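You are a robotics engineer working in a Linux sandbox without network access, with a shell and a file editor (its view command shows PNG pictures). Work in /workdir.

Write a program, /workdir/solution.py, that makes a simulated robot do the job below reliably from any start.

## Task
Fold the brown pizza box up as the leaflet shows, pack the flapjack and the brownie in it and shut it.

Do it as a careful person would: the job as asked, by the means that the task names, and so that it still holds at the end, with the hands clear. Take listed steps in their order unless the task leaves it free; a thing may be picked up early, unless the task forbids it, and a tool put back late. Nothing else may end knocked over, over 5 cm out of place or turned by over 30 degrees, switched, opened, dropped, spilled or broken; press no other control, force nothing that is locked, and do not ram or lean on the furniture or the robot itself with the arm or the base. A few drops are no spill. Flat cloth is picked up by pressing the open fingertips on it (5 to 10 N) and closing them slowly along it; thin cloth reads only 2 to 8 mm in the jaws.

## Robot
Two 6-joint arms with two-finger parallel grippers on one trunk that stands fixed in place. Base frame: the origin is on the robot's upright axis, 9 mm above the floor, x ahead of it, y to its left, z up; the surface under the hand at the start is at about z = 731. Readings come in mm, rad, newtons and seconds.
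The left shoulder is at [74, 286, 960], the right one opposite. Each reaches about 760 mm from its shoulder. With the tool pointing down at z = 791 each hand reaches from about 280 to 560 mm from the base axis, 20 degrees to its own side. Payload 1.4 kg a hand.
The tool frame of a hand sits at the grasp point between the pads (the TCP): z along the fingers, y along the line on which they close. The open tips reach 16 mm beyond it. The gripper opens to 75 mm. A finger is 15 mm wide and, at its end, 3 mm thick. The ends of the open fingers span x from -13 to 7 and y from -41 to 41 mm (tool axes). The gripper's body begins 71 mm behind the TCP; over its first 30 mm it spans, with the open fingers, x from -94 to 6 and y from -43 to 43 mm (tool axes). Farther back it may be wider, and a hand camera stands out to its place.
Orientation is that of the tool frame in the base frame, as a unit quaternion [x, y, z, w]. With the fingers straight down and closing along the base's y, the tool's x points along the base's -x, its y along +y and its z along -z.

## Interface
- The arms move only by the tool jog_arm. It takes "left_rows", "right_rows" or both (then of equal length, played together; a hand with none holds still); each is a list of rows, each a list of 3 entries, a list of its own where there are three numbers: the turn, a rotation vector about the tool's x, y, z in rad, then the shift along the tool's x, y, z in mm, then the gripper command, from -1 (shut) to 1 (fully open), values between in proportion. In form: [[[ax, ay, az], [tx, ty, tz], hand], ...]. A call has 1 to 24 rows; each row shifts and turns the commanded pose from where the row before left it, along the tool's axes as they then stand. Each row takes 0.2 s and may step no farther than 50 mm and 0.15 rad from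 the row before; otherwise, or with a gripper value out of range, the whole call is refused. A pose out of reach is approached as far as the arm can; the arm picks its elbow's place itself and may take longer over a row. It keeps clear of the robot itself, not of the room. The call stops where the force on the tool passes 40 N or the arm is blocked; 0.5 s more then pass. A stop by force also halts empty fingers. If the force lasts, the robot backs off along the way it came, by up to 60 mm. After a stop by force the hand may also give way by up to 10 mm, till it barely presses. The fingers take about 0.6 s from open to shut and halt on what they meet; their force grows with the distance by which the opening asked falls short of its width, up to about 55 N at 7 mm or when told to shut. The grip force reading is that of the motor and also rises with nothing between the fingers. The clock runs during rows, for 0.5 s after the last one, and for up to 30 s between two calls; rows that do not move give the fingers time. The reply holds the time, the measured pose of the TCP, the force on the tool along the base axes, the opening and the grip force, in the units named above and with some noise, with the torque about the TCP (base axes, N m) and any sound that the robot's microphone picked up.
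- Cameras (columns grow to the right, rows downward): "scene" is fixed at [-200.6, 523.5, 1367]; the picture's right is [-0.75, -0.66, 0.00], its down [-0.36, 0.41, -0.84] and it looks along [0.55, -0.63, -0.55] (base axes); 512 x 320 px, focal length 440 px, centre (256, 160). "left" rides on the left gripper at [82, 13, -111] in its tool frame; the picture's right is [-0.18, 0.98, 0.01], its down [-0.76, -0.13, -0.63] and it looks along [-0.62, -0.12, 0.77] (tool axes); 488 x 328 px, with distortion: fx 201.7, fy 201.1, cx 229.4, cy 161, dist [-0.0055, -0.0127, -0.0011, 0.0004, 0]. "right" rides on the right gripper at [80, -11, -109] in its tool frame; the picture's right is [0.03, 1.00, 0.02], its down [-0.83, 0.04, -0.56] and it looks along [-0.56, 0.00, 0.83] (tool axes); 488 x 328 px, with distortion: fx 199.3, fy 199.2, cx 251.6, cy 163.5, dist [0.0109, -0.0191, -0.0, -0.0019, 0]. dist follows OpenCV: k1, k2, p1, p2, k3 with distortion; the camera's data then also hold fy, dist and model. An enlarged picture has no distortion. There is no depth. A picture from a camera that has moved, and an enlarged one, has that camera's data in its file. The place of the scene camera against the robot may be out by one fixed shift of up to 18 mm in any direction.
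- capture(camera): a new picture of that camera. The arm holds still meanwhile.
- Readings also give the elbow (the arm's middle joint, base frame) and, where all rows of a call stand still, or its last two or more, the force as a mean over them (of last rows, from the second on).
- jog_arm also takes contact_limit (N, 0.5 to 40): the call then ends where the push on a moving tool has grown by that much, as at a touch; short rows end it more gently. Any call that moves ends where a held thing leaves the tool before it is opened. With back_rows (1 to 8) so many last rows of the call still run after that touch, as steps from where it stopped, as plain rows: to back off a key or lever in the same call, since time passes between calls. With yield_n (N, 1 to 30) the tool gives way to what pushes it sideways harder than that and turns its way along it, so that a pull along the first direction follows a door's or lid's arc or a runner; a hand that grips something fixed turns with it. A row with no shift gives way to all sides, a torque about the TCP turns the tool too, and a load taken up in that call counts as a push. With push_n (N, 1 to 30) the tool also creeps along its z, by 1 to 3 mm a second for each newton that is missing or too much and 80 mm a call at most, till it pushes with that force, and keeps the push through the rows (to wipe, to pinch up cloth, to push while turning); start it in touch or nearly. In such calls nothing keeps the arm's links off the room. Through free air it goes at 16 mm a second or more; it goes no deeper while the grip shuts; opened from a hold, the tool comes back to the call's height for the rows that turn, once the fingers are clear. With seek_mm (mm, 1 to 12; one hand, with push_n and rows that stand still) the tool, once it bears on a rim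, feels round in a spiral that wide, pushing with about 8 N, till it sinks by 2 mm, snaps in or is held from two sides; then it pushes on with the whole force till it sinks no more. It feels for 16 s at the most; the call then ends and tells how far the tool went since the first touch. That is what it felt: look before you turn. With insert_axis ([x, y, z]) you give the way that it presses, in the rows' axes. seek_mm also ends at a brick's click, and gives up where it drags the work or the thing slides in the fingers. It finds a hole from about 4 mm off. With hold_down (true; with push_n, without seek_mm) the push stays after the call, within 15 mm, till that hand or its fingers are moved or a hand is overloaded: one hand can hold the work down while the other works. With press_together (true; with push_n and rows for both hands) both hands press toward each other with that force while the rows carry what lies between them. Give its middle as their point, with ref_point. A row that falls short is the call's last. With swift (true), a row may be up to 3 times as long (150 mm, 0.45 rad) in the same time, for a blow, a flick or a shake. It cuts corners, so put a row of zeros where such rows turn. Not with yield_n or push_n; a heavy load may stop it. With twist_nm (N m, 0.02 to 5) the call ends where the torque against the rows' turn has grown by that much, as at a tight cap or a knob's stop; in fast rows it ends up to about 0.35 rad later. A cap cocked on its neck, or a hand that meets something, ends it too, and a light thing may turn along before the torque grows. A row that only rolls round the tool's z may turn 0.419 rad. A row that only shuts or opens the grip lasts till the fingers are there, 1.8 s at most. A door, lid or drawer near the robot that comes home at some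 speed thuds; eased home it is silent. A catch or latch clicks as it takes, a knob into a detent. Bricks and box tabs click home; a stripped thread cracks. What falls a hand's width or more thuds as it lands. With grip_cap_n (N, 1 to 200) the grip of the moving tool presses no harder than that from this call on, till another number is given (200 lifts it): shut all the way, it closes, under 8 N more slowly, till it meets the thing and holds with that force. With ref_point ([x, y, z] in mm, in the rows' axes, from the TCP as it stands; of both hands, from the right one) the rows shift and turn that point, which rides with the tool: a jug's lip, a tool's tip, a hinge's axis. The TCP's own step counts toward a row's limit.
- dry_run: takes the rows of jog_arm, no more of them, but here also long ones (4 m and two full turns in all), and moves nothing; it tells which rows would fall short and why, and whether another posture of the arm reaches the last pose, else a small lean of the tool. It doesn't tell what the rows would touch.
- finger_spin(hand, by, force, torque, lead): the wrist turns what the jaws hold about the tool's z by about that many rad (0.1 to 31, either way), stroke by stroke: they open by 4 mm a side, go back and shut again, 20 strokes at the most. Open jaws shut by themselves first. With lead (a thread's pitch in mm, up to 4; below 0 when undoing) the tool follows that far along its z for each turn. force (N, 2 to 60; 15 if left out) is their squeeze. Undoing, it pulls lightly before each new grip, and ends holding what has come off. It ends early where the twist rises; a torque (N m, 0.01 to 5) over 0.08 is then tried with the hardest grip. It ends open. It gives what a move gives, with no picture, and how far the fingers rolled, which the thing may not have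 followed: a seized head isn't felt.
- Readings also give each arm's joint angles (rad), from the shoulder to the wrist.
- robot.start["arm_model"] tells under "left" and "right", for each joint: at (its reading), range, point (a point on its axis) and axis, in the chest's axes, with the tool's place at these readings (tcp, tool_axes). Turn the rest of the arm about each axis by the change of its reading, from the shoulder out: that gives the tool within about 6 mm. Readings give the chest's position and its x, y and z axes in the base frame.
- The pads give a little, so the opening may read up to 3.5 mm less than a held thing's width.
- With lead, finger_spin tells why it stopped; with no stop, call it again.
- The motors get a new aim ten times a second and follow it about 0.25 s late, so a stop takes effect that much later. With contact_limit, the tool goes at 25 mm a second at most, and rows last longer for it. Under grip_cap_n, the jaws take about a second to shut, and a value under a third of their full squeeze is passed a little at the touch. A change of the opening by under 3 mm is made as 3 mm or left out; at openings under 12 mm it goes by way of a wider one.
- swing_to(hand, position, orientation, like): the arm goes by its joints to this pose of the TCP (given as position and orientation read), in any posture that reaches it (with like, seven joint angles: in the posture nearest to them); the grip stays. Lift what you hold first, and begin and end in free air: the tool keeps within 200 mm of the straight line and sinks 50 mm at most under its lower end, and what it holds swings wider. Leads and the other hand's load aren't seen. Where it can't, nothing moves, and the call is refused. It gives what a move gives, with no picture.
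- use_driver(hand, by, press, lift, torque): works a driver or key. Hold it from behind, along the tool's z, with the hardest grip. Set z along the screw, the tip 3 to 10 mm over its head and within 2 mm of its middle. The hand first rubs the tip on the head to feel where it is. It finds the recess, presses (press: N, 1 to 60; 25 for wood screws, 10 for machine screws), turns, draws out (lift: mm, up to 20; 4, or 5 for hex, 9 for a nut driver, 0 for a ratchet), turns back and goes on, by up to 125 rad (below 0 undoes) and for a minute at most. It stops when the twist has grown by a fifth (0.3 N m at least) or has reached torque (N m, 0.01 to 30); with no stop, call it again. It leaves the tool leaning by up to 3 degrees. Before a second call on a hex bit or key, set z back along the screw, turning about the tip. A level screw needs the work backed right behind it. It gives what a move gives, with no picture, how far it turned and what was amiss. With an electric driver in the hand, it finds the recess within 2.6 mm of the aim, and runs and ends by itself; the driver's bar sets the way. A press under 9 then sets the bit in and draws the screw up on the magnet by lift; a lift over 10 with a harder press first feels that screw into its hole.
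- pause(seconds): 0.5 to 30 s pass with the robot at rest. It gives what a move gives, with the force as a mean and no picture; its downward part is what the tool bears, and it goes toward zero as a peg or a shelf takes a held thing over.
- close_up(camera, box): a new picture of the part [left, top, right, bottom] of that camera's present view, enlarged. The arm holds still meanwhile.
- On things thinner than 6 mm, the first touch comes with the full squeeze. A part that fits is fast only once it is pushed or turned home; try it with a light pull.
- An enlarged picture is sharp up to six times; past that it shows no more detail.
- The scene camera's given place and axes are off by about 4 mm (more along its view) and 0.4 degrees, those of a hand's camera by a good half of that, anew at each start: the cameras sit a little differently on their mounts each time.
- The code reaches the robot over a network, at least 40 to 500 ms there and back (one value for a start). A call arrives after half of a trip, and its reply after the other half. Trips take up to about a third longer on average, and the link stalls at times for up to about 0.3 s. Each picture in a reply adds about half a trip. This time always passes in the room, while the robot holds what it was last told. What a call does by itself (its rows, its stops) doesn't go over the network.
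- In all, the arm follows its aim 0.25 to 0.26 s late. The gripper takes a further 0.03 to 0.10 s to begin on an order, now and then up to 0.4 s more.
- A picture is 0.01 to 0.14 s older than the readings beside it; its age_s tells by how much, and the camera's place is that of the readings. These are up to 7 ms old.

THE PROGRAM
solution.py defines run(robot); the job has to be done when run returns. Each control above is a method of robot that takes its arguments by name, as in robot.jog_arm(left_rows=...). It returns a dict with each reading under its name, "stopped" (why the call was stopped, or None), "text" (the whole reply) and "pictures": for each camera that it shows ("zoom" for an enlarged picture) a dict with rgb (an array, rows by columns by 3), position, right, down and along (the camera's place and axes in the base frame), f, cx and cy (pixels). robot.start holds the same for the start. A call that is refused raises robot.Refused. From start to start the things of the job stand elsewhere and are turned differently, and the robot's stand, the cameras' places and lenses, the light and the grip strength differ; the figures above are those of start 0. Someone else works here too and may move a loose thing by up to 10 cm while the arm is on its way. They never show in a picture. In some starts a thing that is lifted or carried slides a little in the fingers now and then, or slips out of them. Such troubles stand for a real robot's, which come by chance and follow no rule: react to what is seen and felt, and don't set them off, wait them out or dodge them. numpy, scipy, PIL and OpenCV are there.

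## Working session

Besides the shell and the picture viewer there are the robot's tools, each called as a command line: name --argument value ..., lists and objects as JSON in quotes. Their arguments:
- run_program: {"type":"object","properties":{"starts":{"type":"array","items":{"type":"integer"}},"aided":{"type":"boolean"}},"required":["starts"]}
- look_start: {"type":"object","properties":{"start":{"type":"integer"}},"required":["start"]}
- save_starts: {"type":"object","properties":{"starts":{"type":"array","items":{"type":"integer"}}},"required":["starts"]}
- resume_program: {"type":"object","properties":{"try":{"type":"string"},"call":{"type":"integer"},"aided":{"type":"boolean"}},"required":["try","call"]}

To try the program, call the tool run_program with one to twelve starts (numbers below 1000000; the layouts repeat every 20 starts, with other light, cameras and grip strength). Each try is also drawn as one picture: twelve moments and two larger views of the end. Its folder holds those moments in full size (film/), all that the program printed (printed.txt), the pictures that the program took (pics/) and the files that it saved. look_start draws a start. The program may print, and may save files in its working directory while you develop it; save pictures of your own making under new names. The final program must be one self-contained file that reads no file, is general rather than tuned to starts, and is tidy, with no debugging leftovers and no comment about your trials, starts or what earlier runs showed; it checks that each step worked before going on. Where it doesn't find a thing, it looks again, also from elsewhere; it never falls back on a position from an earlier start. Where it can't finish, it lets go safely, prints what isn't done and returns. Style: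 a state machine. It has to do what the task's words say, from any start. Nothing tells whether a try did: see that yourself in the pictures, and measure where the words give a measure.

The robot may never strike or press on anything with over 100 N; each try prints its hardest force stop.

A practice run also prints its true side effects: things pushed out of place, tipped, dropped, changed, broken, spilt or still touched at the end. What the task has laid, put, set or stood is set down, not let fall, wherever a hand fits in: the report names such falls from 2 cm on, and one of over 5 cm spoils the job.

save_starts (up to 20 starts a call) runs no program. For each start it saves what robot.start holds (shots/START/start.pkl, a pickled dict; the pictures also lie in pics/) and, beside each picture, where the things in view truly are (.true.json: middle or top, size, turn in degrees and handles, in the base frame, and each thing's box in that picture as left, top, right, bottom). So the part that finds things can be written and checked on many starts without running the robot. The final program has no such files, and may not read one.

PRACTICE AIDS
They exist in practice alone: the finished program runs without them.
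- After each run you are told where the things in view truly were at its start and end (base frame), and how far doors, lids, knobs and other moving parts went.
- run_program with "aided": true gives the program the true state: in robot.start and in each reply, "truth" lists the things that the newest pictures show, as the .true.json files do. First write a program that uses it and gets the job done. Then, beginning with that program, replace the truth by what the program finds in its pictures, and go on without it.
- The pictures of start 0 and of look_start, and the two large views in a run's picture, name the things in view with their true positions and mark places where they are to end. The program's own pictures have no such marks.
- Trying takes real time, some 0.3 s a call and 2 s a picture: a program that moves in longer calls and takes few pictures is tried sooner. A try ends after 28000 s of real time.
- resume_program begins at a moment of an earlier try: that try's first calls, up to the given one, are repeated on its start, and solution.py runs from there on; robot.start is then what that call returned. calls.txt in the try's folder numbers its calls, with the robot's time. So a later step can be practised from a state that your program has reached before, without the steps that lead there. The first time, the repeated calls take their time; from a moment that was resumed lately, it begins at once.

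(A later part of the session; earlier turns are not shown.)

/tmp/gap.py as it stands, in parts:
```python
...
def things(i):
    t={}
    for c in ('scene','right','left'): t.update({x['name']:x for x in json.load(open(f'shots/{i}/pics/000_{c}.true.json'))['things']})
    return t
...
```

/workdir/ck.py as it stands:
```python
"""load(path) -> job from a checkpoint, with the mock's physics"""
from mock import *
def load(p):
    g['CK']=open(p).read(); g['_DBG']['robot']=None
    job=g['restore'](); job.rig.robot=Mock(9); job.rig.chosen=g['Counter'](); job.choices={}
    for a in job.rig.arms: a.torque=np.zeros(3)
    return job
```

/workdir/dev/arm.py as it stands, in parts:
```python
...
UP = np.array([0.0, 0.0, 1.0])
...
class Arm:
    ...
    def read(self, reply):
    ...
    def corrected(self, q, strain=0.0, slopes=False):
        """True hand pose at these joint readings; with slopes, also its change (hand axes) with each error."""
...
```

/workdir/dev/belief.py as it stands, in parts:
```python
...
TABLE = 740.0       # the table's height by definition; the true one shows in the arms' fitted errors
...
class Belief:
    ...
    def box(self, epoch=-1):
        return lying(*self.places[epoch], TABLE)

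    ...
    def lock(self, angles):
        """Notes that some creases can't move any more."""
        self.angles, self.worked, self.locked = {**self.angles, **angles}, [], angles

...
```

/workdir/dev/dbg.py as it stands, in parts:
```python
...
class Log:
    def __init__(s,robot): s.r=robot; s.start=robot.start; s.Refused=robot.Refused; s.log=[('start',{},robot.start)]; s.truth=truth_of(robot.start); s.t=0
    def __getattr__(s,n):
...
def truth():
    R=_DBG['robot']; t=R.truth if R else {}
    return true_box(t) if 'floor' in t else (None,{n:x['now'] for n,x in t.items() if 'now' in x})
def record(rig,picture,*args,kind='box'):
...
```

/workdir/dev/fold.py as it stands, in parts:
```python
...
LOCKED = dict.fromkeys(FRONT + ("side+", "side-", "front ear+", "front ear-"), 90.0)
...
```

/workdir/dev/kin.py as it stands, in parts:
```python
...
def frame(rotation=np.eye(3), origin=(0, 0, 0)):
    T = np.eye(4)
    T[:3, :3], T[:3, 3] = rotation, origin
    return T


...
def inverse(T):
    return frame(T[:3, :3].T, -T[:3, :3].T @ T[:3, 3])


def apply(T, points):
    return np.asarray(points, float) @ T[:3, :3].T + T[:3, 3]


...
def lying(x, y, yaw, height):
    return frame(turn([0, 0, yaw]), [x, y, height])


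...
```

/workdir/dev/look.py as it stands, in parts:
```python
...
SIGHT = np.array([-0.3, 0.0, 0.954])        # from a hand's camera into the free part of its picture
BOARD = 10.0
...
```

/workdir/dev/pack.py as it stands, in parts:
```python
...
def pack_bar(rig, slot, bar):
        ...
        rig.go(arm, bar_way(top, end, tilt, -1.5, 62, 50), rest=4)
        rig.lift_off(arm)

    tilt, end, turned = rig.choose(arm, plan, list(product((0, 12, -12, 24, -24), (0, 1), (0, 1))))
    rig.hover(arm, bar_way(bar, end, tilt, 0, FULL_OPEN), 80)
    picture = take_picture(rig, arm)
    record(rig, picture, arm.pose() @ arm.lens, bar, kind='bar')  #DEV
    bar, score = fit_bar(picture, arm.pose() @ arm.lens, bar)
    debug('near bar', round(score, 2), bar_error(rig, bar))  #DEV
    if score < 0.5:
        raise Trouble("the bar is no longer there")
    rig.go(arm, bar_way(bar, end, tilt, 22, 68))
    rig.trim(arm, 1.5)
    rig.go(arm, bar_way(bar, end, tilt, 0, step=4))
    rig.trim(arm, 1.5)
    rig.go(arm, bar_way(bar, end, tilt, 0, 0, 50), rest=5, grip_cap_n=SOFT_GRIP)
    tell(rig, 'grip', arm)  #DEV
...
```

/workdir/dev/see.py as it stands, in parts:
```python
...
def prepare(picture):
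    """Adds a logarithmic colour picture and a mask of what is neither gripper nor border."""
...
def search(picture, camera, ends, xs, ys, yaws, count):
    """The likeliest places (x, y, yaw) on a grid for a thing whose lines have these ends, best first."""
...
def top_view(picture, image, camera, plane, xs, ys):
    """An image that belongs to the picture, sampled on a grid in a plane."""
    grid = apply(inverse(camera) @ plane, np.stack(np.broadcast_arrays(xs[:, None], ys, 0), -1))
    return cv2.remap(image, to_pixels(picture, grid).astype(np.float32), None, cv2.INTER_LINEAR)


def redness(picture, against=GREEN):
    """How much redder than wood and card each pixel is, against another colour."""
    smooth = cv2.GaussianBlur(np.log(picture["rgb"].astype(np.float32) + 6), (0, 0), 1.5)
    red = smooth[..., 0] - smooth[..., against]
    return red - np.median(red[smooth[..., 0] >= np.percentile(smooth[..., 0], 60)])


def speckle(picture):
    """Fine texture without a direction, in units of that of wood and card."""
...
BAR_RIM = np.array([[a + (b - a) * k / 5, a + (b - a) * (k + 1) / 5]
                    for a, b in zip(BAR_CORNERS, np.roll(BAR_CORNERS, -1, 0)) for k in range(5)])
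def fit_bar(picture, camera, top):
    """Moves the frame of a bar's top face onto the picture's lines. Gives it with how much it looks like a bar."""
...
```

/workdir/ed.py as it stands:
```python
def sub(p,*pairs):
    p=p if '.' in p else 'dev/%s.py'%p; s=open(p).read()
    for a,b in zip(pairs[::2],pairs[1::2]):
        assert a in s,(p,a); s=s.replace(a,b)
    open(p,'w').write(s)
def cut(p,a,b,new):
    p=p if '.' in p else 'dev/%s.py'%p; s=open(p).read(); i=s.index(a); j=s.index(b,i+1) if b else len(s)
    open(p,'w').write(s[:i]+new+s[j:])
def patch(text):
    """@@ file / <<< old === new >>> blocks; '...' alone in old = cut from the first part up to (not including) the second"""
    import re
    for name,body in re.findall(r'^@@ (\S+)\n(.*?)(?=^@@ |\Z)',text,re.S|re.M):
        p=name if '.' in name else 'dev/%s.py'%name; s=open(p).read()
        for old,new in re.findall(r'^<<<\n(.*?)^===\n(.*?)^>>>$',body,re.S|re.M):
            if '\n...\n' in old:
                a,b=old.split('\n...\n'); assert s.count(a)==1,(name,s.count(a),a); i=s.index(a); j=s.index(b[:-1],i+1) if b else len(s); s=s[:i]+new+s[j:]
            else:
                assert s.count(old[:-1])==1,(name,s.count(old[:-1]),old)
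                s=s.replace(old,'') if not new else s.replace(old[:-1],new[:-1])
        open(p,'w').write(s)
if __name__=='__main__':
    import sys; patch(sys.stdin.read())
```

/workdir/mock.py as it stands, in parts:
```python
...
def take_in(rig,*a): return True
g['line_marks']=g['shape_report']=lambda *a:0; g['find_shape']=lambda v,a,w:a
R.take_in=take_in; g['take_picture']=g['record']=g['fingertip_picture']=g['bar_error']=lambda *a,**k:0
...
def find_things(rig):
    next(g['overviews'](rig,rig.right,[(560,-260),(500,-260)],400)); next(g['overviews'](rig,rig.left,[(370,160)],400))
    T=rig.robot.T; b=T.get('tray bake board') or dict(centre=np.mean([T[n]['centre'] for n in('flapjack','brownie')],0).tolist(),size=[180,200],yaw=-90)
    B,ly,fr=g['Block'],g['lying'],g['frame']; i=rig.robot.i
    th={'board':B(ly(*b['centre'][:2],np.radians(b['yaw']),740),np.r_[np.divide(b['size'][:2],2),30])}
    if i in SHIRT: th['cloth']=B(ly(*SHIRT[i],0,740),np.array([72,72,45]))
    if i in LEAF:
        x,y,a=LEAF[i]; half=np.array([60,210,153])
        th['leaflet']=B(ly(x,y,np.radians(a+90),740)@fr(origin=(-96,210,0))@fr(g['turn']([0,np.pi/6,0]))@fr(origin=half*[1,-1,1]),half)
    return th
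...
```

```bash
cd /workdir && python3 ed.py <<'E'
@@ see
<<<
def find_shape(views, angles, worked):
===
def find_shape(views, angles, worked, locked):
>>>
<<<
if name in worked or angles[name]]:
===
if name in worked or angles[name] and name not in locked]:
>>>
@@ look
<<<
find_shape(views, rig.angles, rig.worked)
===
find_shape(views, rig.angles, rig.worked, rig.locked)
>>>
@@ dbg
<<<
    if 'do' in OPT
===
    if not hasattr(job.rig,'locked'): job.rig.lock(LOCKED if job.state>4 else {})
    if 'do' in OPT
>>>
E
sed -i "s/g\['find_shape'\]=lambda v,a,w:a/g['find_shape']=lambda v,a,w,l:a/" mock.py
sed -n '/^def edge_maps/,$p' dev/see.py | grep -v '^$'; for s in 20 21 22 23 24 25 29 32 33 35 36 39; do echo -n "$s: "; sed -n '/== pack/,/== shut/p;/SKIP/,/== /p' runs/069_start$s/debug.txt | sort -u -t']' -k1,2 | grep " bar " | grep -v TROUBLE | head -7 | sed 's/^\[[0-9]*\] //; s/bar \[[^]]*\]//; s/near bar/N/; s/flapjack/f/; s/brownie/b/; s/\(\[\| \)\(-\?[0-9]*\)\.[0-9]\b/\1\2/g' | tr '\n' ';'; echo; done; ls runs/069_start29/pics | wc -l; ls runs/069_start29/pics | tail -3
```

```text
def edge_maps(picture):
    """For each of 12 directions, how clearly a line runs that way through each pixel."""
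    smooth = cv2.GaussianBlur(picture["log"], (0, 0), 0.8)
    slopes = cv2.Sobel(smooth, cv2.CV_32F, 0, 1) - 1j * cv2.Sobel(smooth, cv2.CV_32F, 1, 0)
    aligned, energy = (ndimage.gaussian_filter(part.sum(2), 1.8) for part in (slopes ** 2, np.abs(slopes) ** 2))
    aligned /= energy + 0.3 * ndimage.gaussian_filter(energy, 7) + np.percentile(energy, 30)
    return np.array([np.maximum((aligned * np.exp(-2j * np.pi * k / 12)).real, 0) ** 2 for k in range(12)], np.float32)
def search(picture, camera, ends, xs, ys, yaws, count):
    """The likeliest places (x, y, yaw) on a grid for a thing whose lines have these ends, best first."""
    step = xs[1] - xs[0]
    slack = 2 * int(0.7 * step * picture["f"] / (camera[2, 3] - ends[..., 2].mean()) + 0.5) + 1
    maps = np.pad(ndimage.maximum_filter(edge_maps(picture), (1, slack, slack)), ((0,), (1,), (1,)))
    maps[:, 1:-1, 1:-1] -= ndimage.uniform_filter(maps, (1, 41, 41))[:, 1:-1, 1:-1] / 2
    view = inverse(camera)
    grid = np.stack(np.meshgrid(xs, ys, 0, indexing="ij"), -1) @ view[:3, :3].T
    scores = []
    for yaw in yaws:
        a, b = (to_pixels(picture, (grid + apply(view @ frame(turn([0, 0, yaw])), ends[:, k])).astype(np.float32))
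                for k in (0, 1))
        way = np.rint(np.arctan2(*(b - a).T[::-1]).T * 12 / np.pi).astype(int) % 12
        spot = np.clip((a + b) / 2 + 1.5, 0, np.array(maps.shape[:0:-1]) - 1).astype(int)
        scores.append(maps[way, spot[..., 1], spot[..., 0]].mean(-1))
    scores = np.array(scores)
    peaks = np.argwhere(scores == ndimage.maximum_filter(scores, 5))
    peaks = peaks[np.argsort(-scores[tuple(peaks.T)])[:count]]
    search.scores = scores[tuple(peaks.T)]  #DEV
    return [np.array([xs[i], ys[j], yaws[k]]) for k, i, j in peaks]
def top_view(picture, image, camera, plane, xs, ys):
    """An image that belongs to the picture, sampled on a grid in a plane."""
    grid = apply(inverse(camera) @ plane, np.stack(np.broadcast_arrays(xs[:, None], ys, 0), -1))
    return cv2.remap(image, to_pixels(picture, grid).astype(np.float32), None, cv2.INTER_LINEAR)
def redness(picture, against=GREEN):
    """How much redder than wood and card each pixel is, against another colour."""
    smooth = cv2.GaussianBlur(np.log(picture["rgb"].astype(np.float32) + 6), (0, 0), 1.5)
    red = smooth[..., 0] - smooth[..., against]
    return red - np.median(red[smooth[..., 0] >= np.percentile(smooth[..., 0], 60)])
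def speckle(picture):
    """Fine texture without a direction, in units of that of wood and card."""
    green = picture["log"][..., 1]
    slopes = cv2.Sobel(green, cv2.CV_32F, 0, 1) + 1j * cv2.Sobel(green, cv2.CV_32F, 1, 0)
    aligned, energy = (ndimage.gaussian_filter(part, 1.5) for part in (slopes ** 2, np.abs(slopes) ** 2))
    grain = np.sqrt(np.maximum(energy - np.abs(aligned), 1e-6))
    return grain / np.median(grain[green >= np.percentile(green, 60)])
BAR = np.array([125.0, 52.0, 20.0])
BAR_CORNERS = np.array([[1, 1, 0], [-1, 1, 0], [-1, -1, 0], [1, -1, 0]]) * BAR / 2
BAR_RIM = np.array([[a + (b - a) * k / 5, a + (b - a) * (k + 1) / 5]
                    for a, b in zip(BAR_CORNERS, np.roll(BAR_CORNERS, -1, 0)) for k in range(5)])
def fit_bar(picture, camera, top):
    """Moves the frame of a bar's top face onto the picture's lines. Gives it with how much it looks like a bar."""
    def moved(x):
        return top @ frame(turn([0, 0, x[3]]), x[:3])
    x, _, match, _ = fit_lines({**picture, "free": np.ones_like(picture["free"])}, np.zeros(len(BAR_RIM), bool),
                               lambda x: apply(inverse(camera) @ moved(x), BAR_RIM), np.diag([3, 3, 0.5, 0.04]) ** 2, 2)
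    face = (moved(x), np.linspace(-55, 55, 40), np.linspace(-19, 19, 14))
    red, rough = (np.percentile(top_view(picture, image(picture), camera, *face), 15) for image in (redness, speckle))
    picture.setdefault('bars', []).append((moved(x), match, red, rough))  #DEV
    return moved(x), match.mean() * np.clip(rough / 2.5, 0, 1) * np.clip(3 + red / 0.08, 0, 1)
20:  0.76 f [ 0  2  0 -0]; 0.84 b [-0  5  1.  -0];N 0.85 b [-0  2  1 -0]; 0.75 f [-1.   1  0  0]; 0.75 b [-2  2 -0  0];N 0.91 f [0 2.  0 0]; 0.63 b [-39  14  -0   0];
21:  0.85 f [ 0  2.  -0  1]; 0.64 b [211.   -0   6  13];N 0 f [-0.   2.  -1.   0]; 0 f [ 0  1 -0  1]; 0.72 b [211   0   6  13];N 0.86 f [-0  1 -1  0]; 0.69 f [36 54 -0  1];
22:  0.74 f [-2 -0  0 -0]; 0.65 b [254 121   7   4]; 0.76 b [-2  2  0 -0];N 0.84 f [-0  0  0 -0]; 0.86 f [-3.   2 -0 -0]; 0 b [-4  4  0 -0]; 0.67 f [-15  56.   -0  -2];
23:  0.78 f [-1 -2 -0 -0]; 0.79 b [-2 -0 -0 -0];N 0.86 b [-1 -0  0 -0]; 0.82 f [ 1  0 -0 -0]; 0.82 b [ 1  0 -0  0]; 0.75 f [-7  1 -0  0]; 0.71 b [-8 -0 -4  0];
24:  0.78 f [ 0.   4 -0 -0]; 0.89 b [ 1  4.  -0 -1];N 0.84 b [ 3  4 -0  0. ]; 0 f [-1  1 -0  0]; 0.78 b [-0  2  0  0];N 0.84 f [-1.   2 -0 -0]; 0.87 f [-0 -0  0  0];
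25:  0.89 f [ 0  1  0 -0]; 0.84 b [-0  3  0  0];N 0.99 f [ 1  2  0 -0]; 0 b [-13   2   0   1. ]; 0.64 f [ 51 -77   0 -84]; 0.78 f [ 0 -0  0  0];N 0.72 b [-11.    2   0   0];
29:  0.89 b [-1  0  0  0]; 0.63 f [229  92   7  -1];N 0.76 b [-1  1  0 -0]; 0.76 b [-37  54   0  -0]; 0.75 f [0 2 0 0];N 0.31 b [-39  54   0   1]; 0.65 b [-35  51.    0  -0];
32:  0.64 b [-2 -1  0 -0]; 0.67 b [ 0  3  0 -0]; 0.66 b [ 0  2  0 -0. ]; 0.95 b [2 2.  0 0]; 0.67 b [-1  1  0  0]; 0.65 f [248 104   7  34];N 0.77 b [-1  3  0 -0];
33:  0.89 f [ 0 -1  0.  -0]; 0.84 b [ 0 -3.   0  0];N 0.98 f [ 1 -0  0.  -0. ]; 0.82 b [-2 -2  0 -0]; 0.96 f [-1  0  0 -0];N 0.77 b [-6.  -0  0 -0. ]; 0.92 b [ 1.  -0  0  0];
35:  0.94 f [-0  1  0  0]; 0.83 b [-2  2  0  1];N 0.96 f [-0  4  0  0]; 0.91 f [ 1.   0 -0 -0]; 0.84 b [-1  0  0  0]; 0.68 f [-11  53  -0  -1. ];N 0.87 b [1 0 0 0];
36:  0.94 b [-0 -0  0 -0]; 0.86 f [-0  2  0  0]; 0.94 b [-1  4  0  0]; 0.83 f [-1  6  0  0]; 0.95 b [-0  3  0  0]; 0.82 f [-0  5  0  0]; 0.95 b [-0  2  0  0];
39:  0.78 b [-0  2  0 -0]; 0.87 f [0 3 0 0];N 0.85 b [0 4.  0 0]; 0.67 b [0 1 0 0]; 0.73 b [-13  52   0  -1];N 0.23 b [-12.   52.    0   1]; 0.64 b [1 0 0 0];
348
954_right.png
980_right.json
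980_right.png
```

```bash
cd /workdir && cat > /tmp/mkbars.py <<'E'
"""dataset /tmp/bars.pkl from run 069: pictures of the left camera in the pack state"""
import sys,glob,re; sys.path.insert(0,'/workdir')
from ck import *
import cv2
D=[]
for s in (20,21,22,23,24,25,29,32,33,35,36,39):
    d='runs/069_start%d/'%s; L=pickle.load(open(d+'log.pkl','rb')); txt=open(d+'debug.txt').read().split('\n')
    cks=sorted((int(re.search(r'_(\d+)\.ck',p)[1]),p) for p in glob.glob(d+'*.ck'))
    num=lambda l:int(l[1:l.index(']')])
    first=[num(l) for l in txt if '== back_wall' in l][-1]
    last=max(num(l) for l in txt if ' bar ' in l or ' bars ' in l)
    looks={num(l) for l in txt if '] look' in l}; near={num(l) for l in txt if 'near bar' in l}
    T={}; B=None
    for i,(n,k,r) in enumerate(L):
        t=g['truth_of'](r); T.update(t)
        if 'floor' in t and i>first-30: B=g['true_box'](t)[0]
        if n=='capture' and first<i<=last and i not in looks:
            job=load([p for c,p in cks if c<i][-1]); rig=job.rig; a=rig.left; a.read(L[i-1][2])
            f=glob.glob(d+'pics/*%d_left.json'%i); f=[x for x in f if int(os.path.basename(x).split('_')[0])==i][0]
            P=json.load(open(f)); P['rgb']=cv2.imread(f[:-4]+'png')[...,::-1].copy()
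            M=rig.box()@g['inverse'](B); M=g['frame'](origin=rig.box()[:3,3]-B[:3,3])
            bars={n:M@g['lying'](*T[n]['centre'][:2],np.radians(T[n]['yaw']),T[n]['centre'][2]+10) for n in('flapjack','brownie')}
            D.append(dict(s=s,i=i,P=P,hand=a.corrected(a.q),lens=a.lens,near=i in near,bars=bars,seen=[n for n in bars if n in t],board=tuple(rig.things['board']),box=rig.box(),angles=rig.angles,tb=T.get('tray bake board')))
pickle.dump(D,open('/workdir/my/bars.pkl','wb')); print(len(D),[(d['s'],d['i']) for d in D[:6]],D[0]['P'].keys(),D[0]['tb'])
ims=[]
for s,k in ((21,0),(29,0),(32,0),(22,-1),(25,4),(39,3)):
    d=[d for d in D if d['s']==s][k]; im=d['P']['rgb'][...,::-1].copy()
    for b in d['bars'].values():
        for p in g['to_pixels'](d['P'],g['apply'](g['inverse'](d['hand']@d['lens'])@b,g['BAR_CORNERS'])): cv2.circle(im,tuple(int(x) for x in p),1,(255,0,0),-1)
    ims.append(im)
cv2.imwrite('/workdir/my/t.png',np.vstack([np.hstack(ims[:3]),np.hstack(ims[3:])]))
E
OMP_NUM_THREADS=1 python3 /tmp/mkbars.py
```

```text
Traceback (most recent call last):
  File "/tmp/mkbars.py", line 19, in <module>
    f=glob.glob(d+'pics/*%d_left.json'%i); f=[x for x in f if int(os.path.basename(x).split('_')[0])==i][0]
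                                             ~~~~~~~~~~~~~~~~~~~~~~~~~~~~~~~~~~~~~~~~~~~~~~~~~~~~~~~~~~~^^^
IndexError: list index out of range
```

View /workdir/my/t.png

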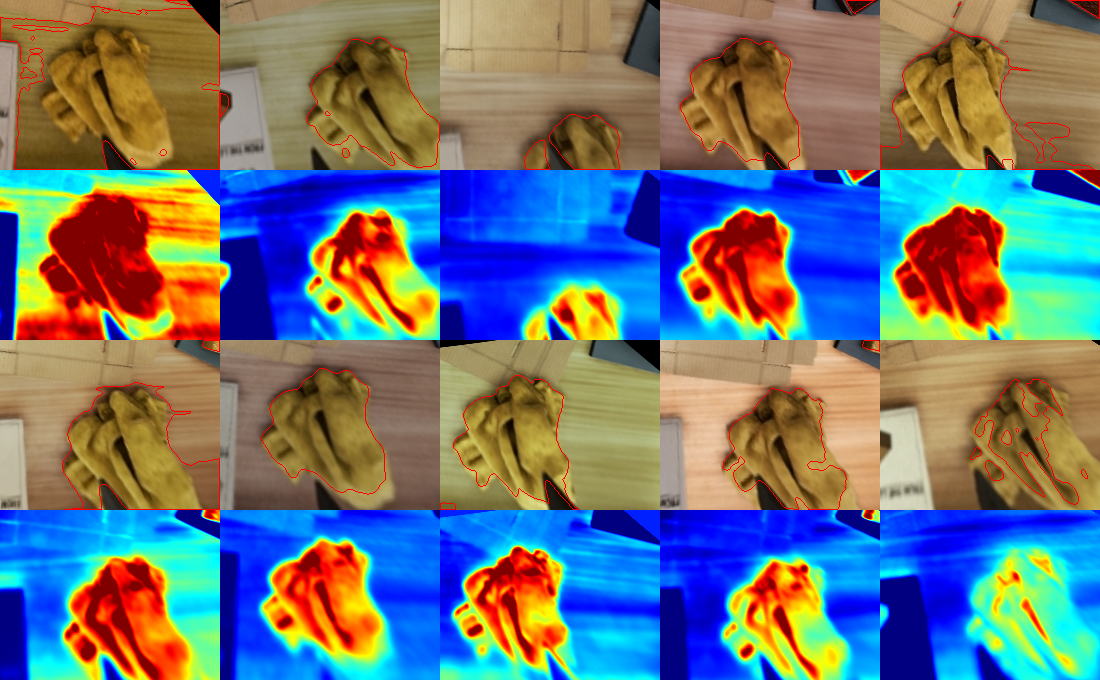

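```bash
cd /workdir && python3 - <<'E'
import pickle,os
L=pickle.load(open('runs/069_start20/log.pkl','rb'))
c=[i for i,l in enumerate(L) if l[0] in('capture','close_up')]
f=sorted((int(x.split('_')[0]),x) for x in os.listdir('runs/069_start20/pics') if x.endswith('png'))
print(len(c),c[:6],c[-6:]); print(len(f),[x for _,x in f[:8]],[x for _,x in f[-6:]])
E
```

```text
186 [5, 8, 9, 14, 15, 22] [2218, 2257, 2266, 2288, 2291, 2292]
189 ['000_left.png', '000_right.png', '000_scene.png', '006_right.png', '010_zoom.png', '011_right.png', '017_zoom.png', '018_right.png'] ['2290_left.png', '2330_zoom.png', '2339_zoom.png', '2361_left.png', '2364_left.png', '2365_zoom.png']
```

```bash
cd /workdir && python3 - <<'E'
s=open('/tmp/mkbars.py').read()
a=s.index("            f=glob.glob(d+'pics/*%d_left"); b=s.index("            P=json.load")
s=s[:a]+"            f=F[i]\n"+s[b:]
s=s.replace("    T={}; B=None\n","    T={}; B=None\n    F=dict(zip([i for i,l in enumerate(L) if l[0] in('capture','close_up')],sorted(glob.glob(d+'pics/*[tme].json'),key=lambda x:int(os.path.basename(x).split('_')[0]))[3:]))\n")
open('/tmp/mkbars.py','w').write(s)
E
ls runs/069_start20/pics | grep -c true; OMP_NUM_THREADS=1 python3 /tmp/mkbars.py
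```

```text
0
243 [(20, 1785), (20, 1788), (20, 1837), (20, 1840), (20, 1843), (20, 1846)] dict_keys(['position', 'right', 'down', 'along', 'f', 'cx', 'cy', 'fy', 'dist', 'model', 'age_s', 'rgb']) {'name': 'tray bake board', 'centre': [329.0, 182.0, 737.0], 'size': [167.0, 191.0, 11.0], 'yaw': -68.0, 'tilt': 0, 'foot_top_z': [731.0, 742.0]}
```

View /workdir/my/t.png

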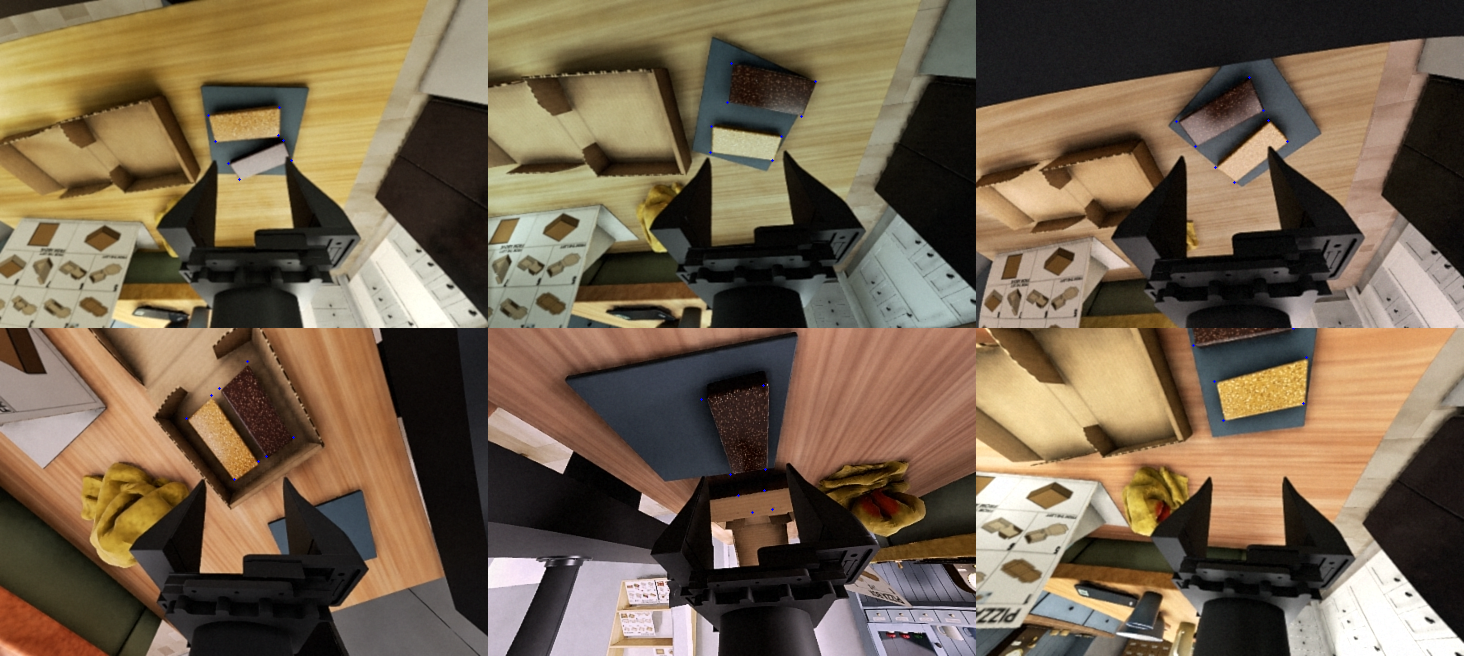

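```bash
cd /workdir && cat > /tmp/cand.py <<'E'
import sys; sys.path.insert(0,'/workdir/dev')
from pack import *
import pickle
D=[d for d in pickle.load(open('/workdir/my/bars.pkl','rb')) if not d['near']]; k=int(sys.argv[1]); out=[]; seen=set()
for d in D:
    key=(d['s'],)+tuple((d['hand'][:2,3]/20).round())+tuple(np.round([b[1,3]/30 for b in d['bars'].values()]))
    if key in seen: continue
    seen.add(key)
    if len(seen)%2!=k: continue
    P=prepare(d['P']); cam=d['hand']@d['lens']; x,y,_=apply(d['hand'],d['lens'][:3,3]+300*SIGHT)
    places=search(P,cam,BAR_RIM+(TABLE+27)*UP,x+np.arange(-140,141,4.0),y+np.arange(-160,161,4.0),np.radians(np.arange(0,180,4.0)),16)
    for p in places:
        inbox=np.abs(apply(inverse(d['box']),[*p[:2],0])[:2]).max()<90
        fit_bar(P,cam,lying(*p,TABLE+20+(3 if inbox else 10)))
    out.append((d,[(b[0],b[1]) for b in P['bars']]))
pickle.dump(out,open('/tmp/cand%d.pkl'%k,'wb')); print(len(out))
E
export OMP_NUM_THREADS=1; python3 /tmp/cand.py 0 & python3 /tmp/cand.py 1; wait; sed -n '/^def prepare/,/^def line_resp/p' dev/see.py | head -12
cat > /tmp/feat.py <<'E'
import sys; sys.path.insert(0,'/workdir/dev')
from pack import *
import pickle
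np.set_printoptions(precision=2,suppress=True,linewidth=200)
C=sum((pickle.load(open('/tmp/cand%d.pkl'%k,'rb')) for k in(0,1)),[])
def grain(im,s,w=1.5):
    if s: im=cv2.GaussianBlur(im,(0,0),s)
    sl=cv2.Sobel(im,cv2.CV_32F,0,1)+1j*cv2.Sobel(im,cv2.CV_32F,1,0)
    a,e=(ndimage.gaussian_filter(p,w) for p in(sl**2,np.abs(sl)**2)); return np.sqrt(np.maximum(e-np.abs(a),1e-9))
R={'flapjack':[],'brownie':[],'false':[]}; miss=0
for d,cs in C:
    P=prepare(d['P']); cam=d['hand']@d['lens']; lum=P['rgb'].astype(np.float32).mean(2); br=lum>np.percentile(lum,60)
    maps=[redness(P),speckle(P)]+[(lambda g:g/np.median(g[br]))(grain(im,s)) for im,s in((lum,0),(np.log(lum+60),0),(np.log(lum+60),.6))]
    hit=set()
    for T,m in cs:
        lab='false'
        for n,b in d['bars'].items():
            e=inverse(b)@T
            if abs(e[0,3])<9 and abs(e[1,3])<9 and abs(e[1,0])<.1: lab=n; hit.add(n)
            elif lab=='false' and abs(e[0,3])<80 and abs(e[1,3])<40: lab=None
        if lab is None or len(m)<20: continue
        face=(T,np.linspace(-55,55,40),np.linspace(-19,19,14))
        R[lab].append([m.mean(),m.reshape(4,5).mean(1).min()]+[np.percentile(top_view(P,im,cam,*face),15) for im in maps]+[d['s']])
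for n,r in R.items():
    r=np.array(r); print(n,len(r))
    if n=='false': r=r[r[:,0]>.5]
    print(np.percentile(r[:,:-1],(50,90,98,100) if n=='false' else (0,5,25,50),0))
E
python3 /tmp/feat.py
```

```text
48
48
def prepare(picture):
    """Adds a logarithmic colour picture and a mask of what is neither gripper nor border."""
    rgb = picture["rgb"].astype(np.float32)
    smooth = cv2.GaussianBlur(rgb, (0, 0), 1.0)
    level = np.percentile(smooth[..., 0], 75)
    warmth = (smooth[..., 0] - smooth[..., 2]) / (smooth[..., 0] + 12)
    grey = (smooth[..., 0] < 0.16 * level) | ((smooth[..., 0] < 0.5 * level) & (warmth < 0.2))
    grey = cv2.morphologyEx(grey.astype(np.uint8), cv2.MORPH_OPEN, np.ones((5, 5)))
    picture["free"] = 1.0 - cv2.dilate(grey, np.ones((9, 9))).astype(np.float32)
    picture["log"] = np.log(rgb + 12)
    return picture

flapjack 53
[[ 0.53  0.03 -0.15  0.92  0.93  1.01  0.96]
 [ 0.66  0.16 -0.13  1.05  1.22  1.13  1.09]
 [ 0.79  0.56 -0.04  1.58  1.73  1.73  1.66]
 [ 0.86  0.71  0.01  2.82  3.11  3.13  2.8 ]]
brownie 46
[[ 0.52  0.   -0.17  0.    0.    0.    0.  ]
 [ 0.63  0.07 -0.15  1.03  0.89  0.99  0.92]
 [ 0.7   0.38 -0.07  1.94  1.58  1.91  1.85]
 [ 0.78  0.56 -0.03  2.85  2.08  2.59  2.33]]
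false 1026
[[ 0.54  0.12 -0.02  0.95  0.68  0.84  0.79]
 [ 0.62  0.36  0.09  3.12  0.99  2.    1.92]
 [ 0.72  0.5   0.16  4.13  1.39  2.48  2.47]
 [ 0.8   0.61  0.17  4.68  1.97  3.17  3.31]]
```

```bash
cd /workdir && cat > /tmp/bd.py <<'E'
import sys,glob; sys.path.insert(0,'/workdir/dev')
from pack import *
from truth import *
import pickle
ims=[]; DS=[]
for d in sorted(glob.glob('runs/069_*'))+sorted(glob.glob('runs/06[4578]_*')):
    try: R=[r for k in (0,1) for r in pickle.load(open(d+'/rec%02d.pkl'%k,'rb')) if r['kind']=='board']
    except Exception as e: continue
    if not R or 'tray bake board' not in R[0]['truth']: continue
    r=R[0]; DS.append((d,r['picture'],r['args'][0],r['truth']['tray bake board']))
pickle.dump(DS,open('my/boards.pkl','wb'))
xs, ys = np.arange(170, 680, 4.0), np.arange(-120, 480, 4.0)
for d,P,cam,t in DS[:12]:
    F=frame(origin=(TABLE + BOARD) * UP)
    red=top_view(P,redness(P),cam,F,xs,ys); im=top_view(P,P['rgb'],cam,F,xs,ys)[...,::-1]
    ims.append(np.vstack([im,np.repeat(np.uint8(255*(red<-.15))[...,None],3,2)]))
cv2.imwrite('my/t.png',np.vstack([np.hstack(ims[:6]),np.hstack(ims[6:])])); print(len(DS),{tuple(t['size']) for *_,t in DS})
E
python3 /tmp/bd.py
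```

```text
26 {(175.0, 209.0, 10.0), (169.0, 186.0, 11.0), (168.0, 206.0, 10.0), (175.0, 191.0, 10.0), (182.0, 212.0, 11.0), (177.0, 208.0, 9.0), (186.0, 194.0, 10.0), (185.0, 198.0, 10.0), (191.0, 210.0, 10.0), (167.0, 191.0, 11.0), (191.0, 194.0, 10.0), (170.0, 190.0, 10.0), (184.0, 205.0, 11.0)}
```

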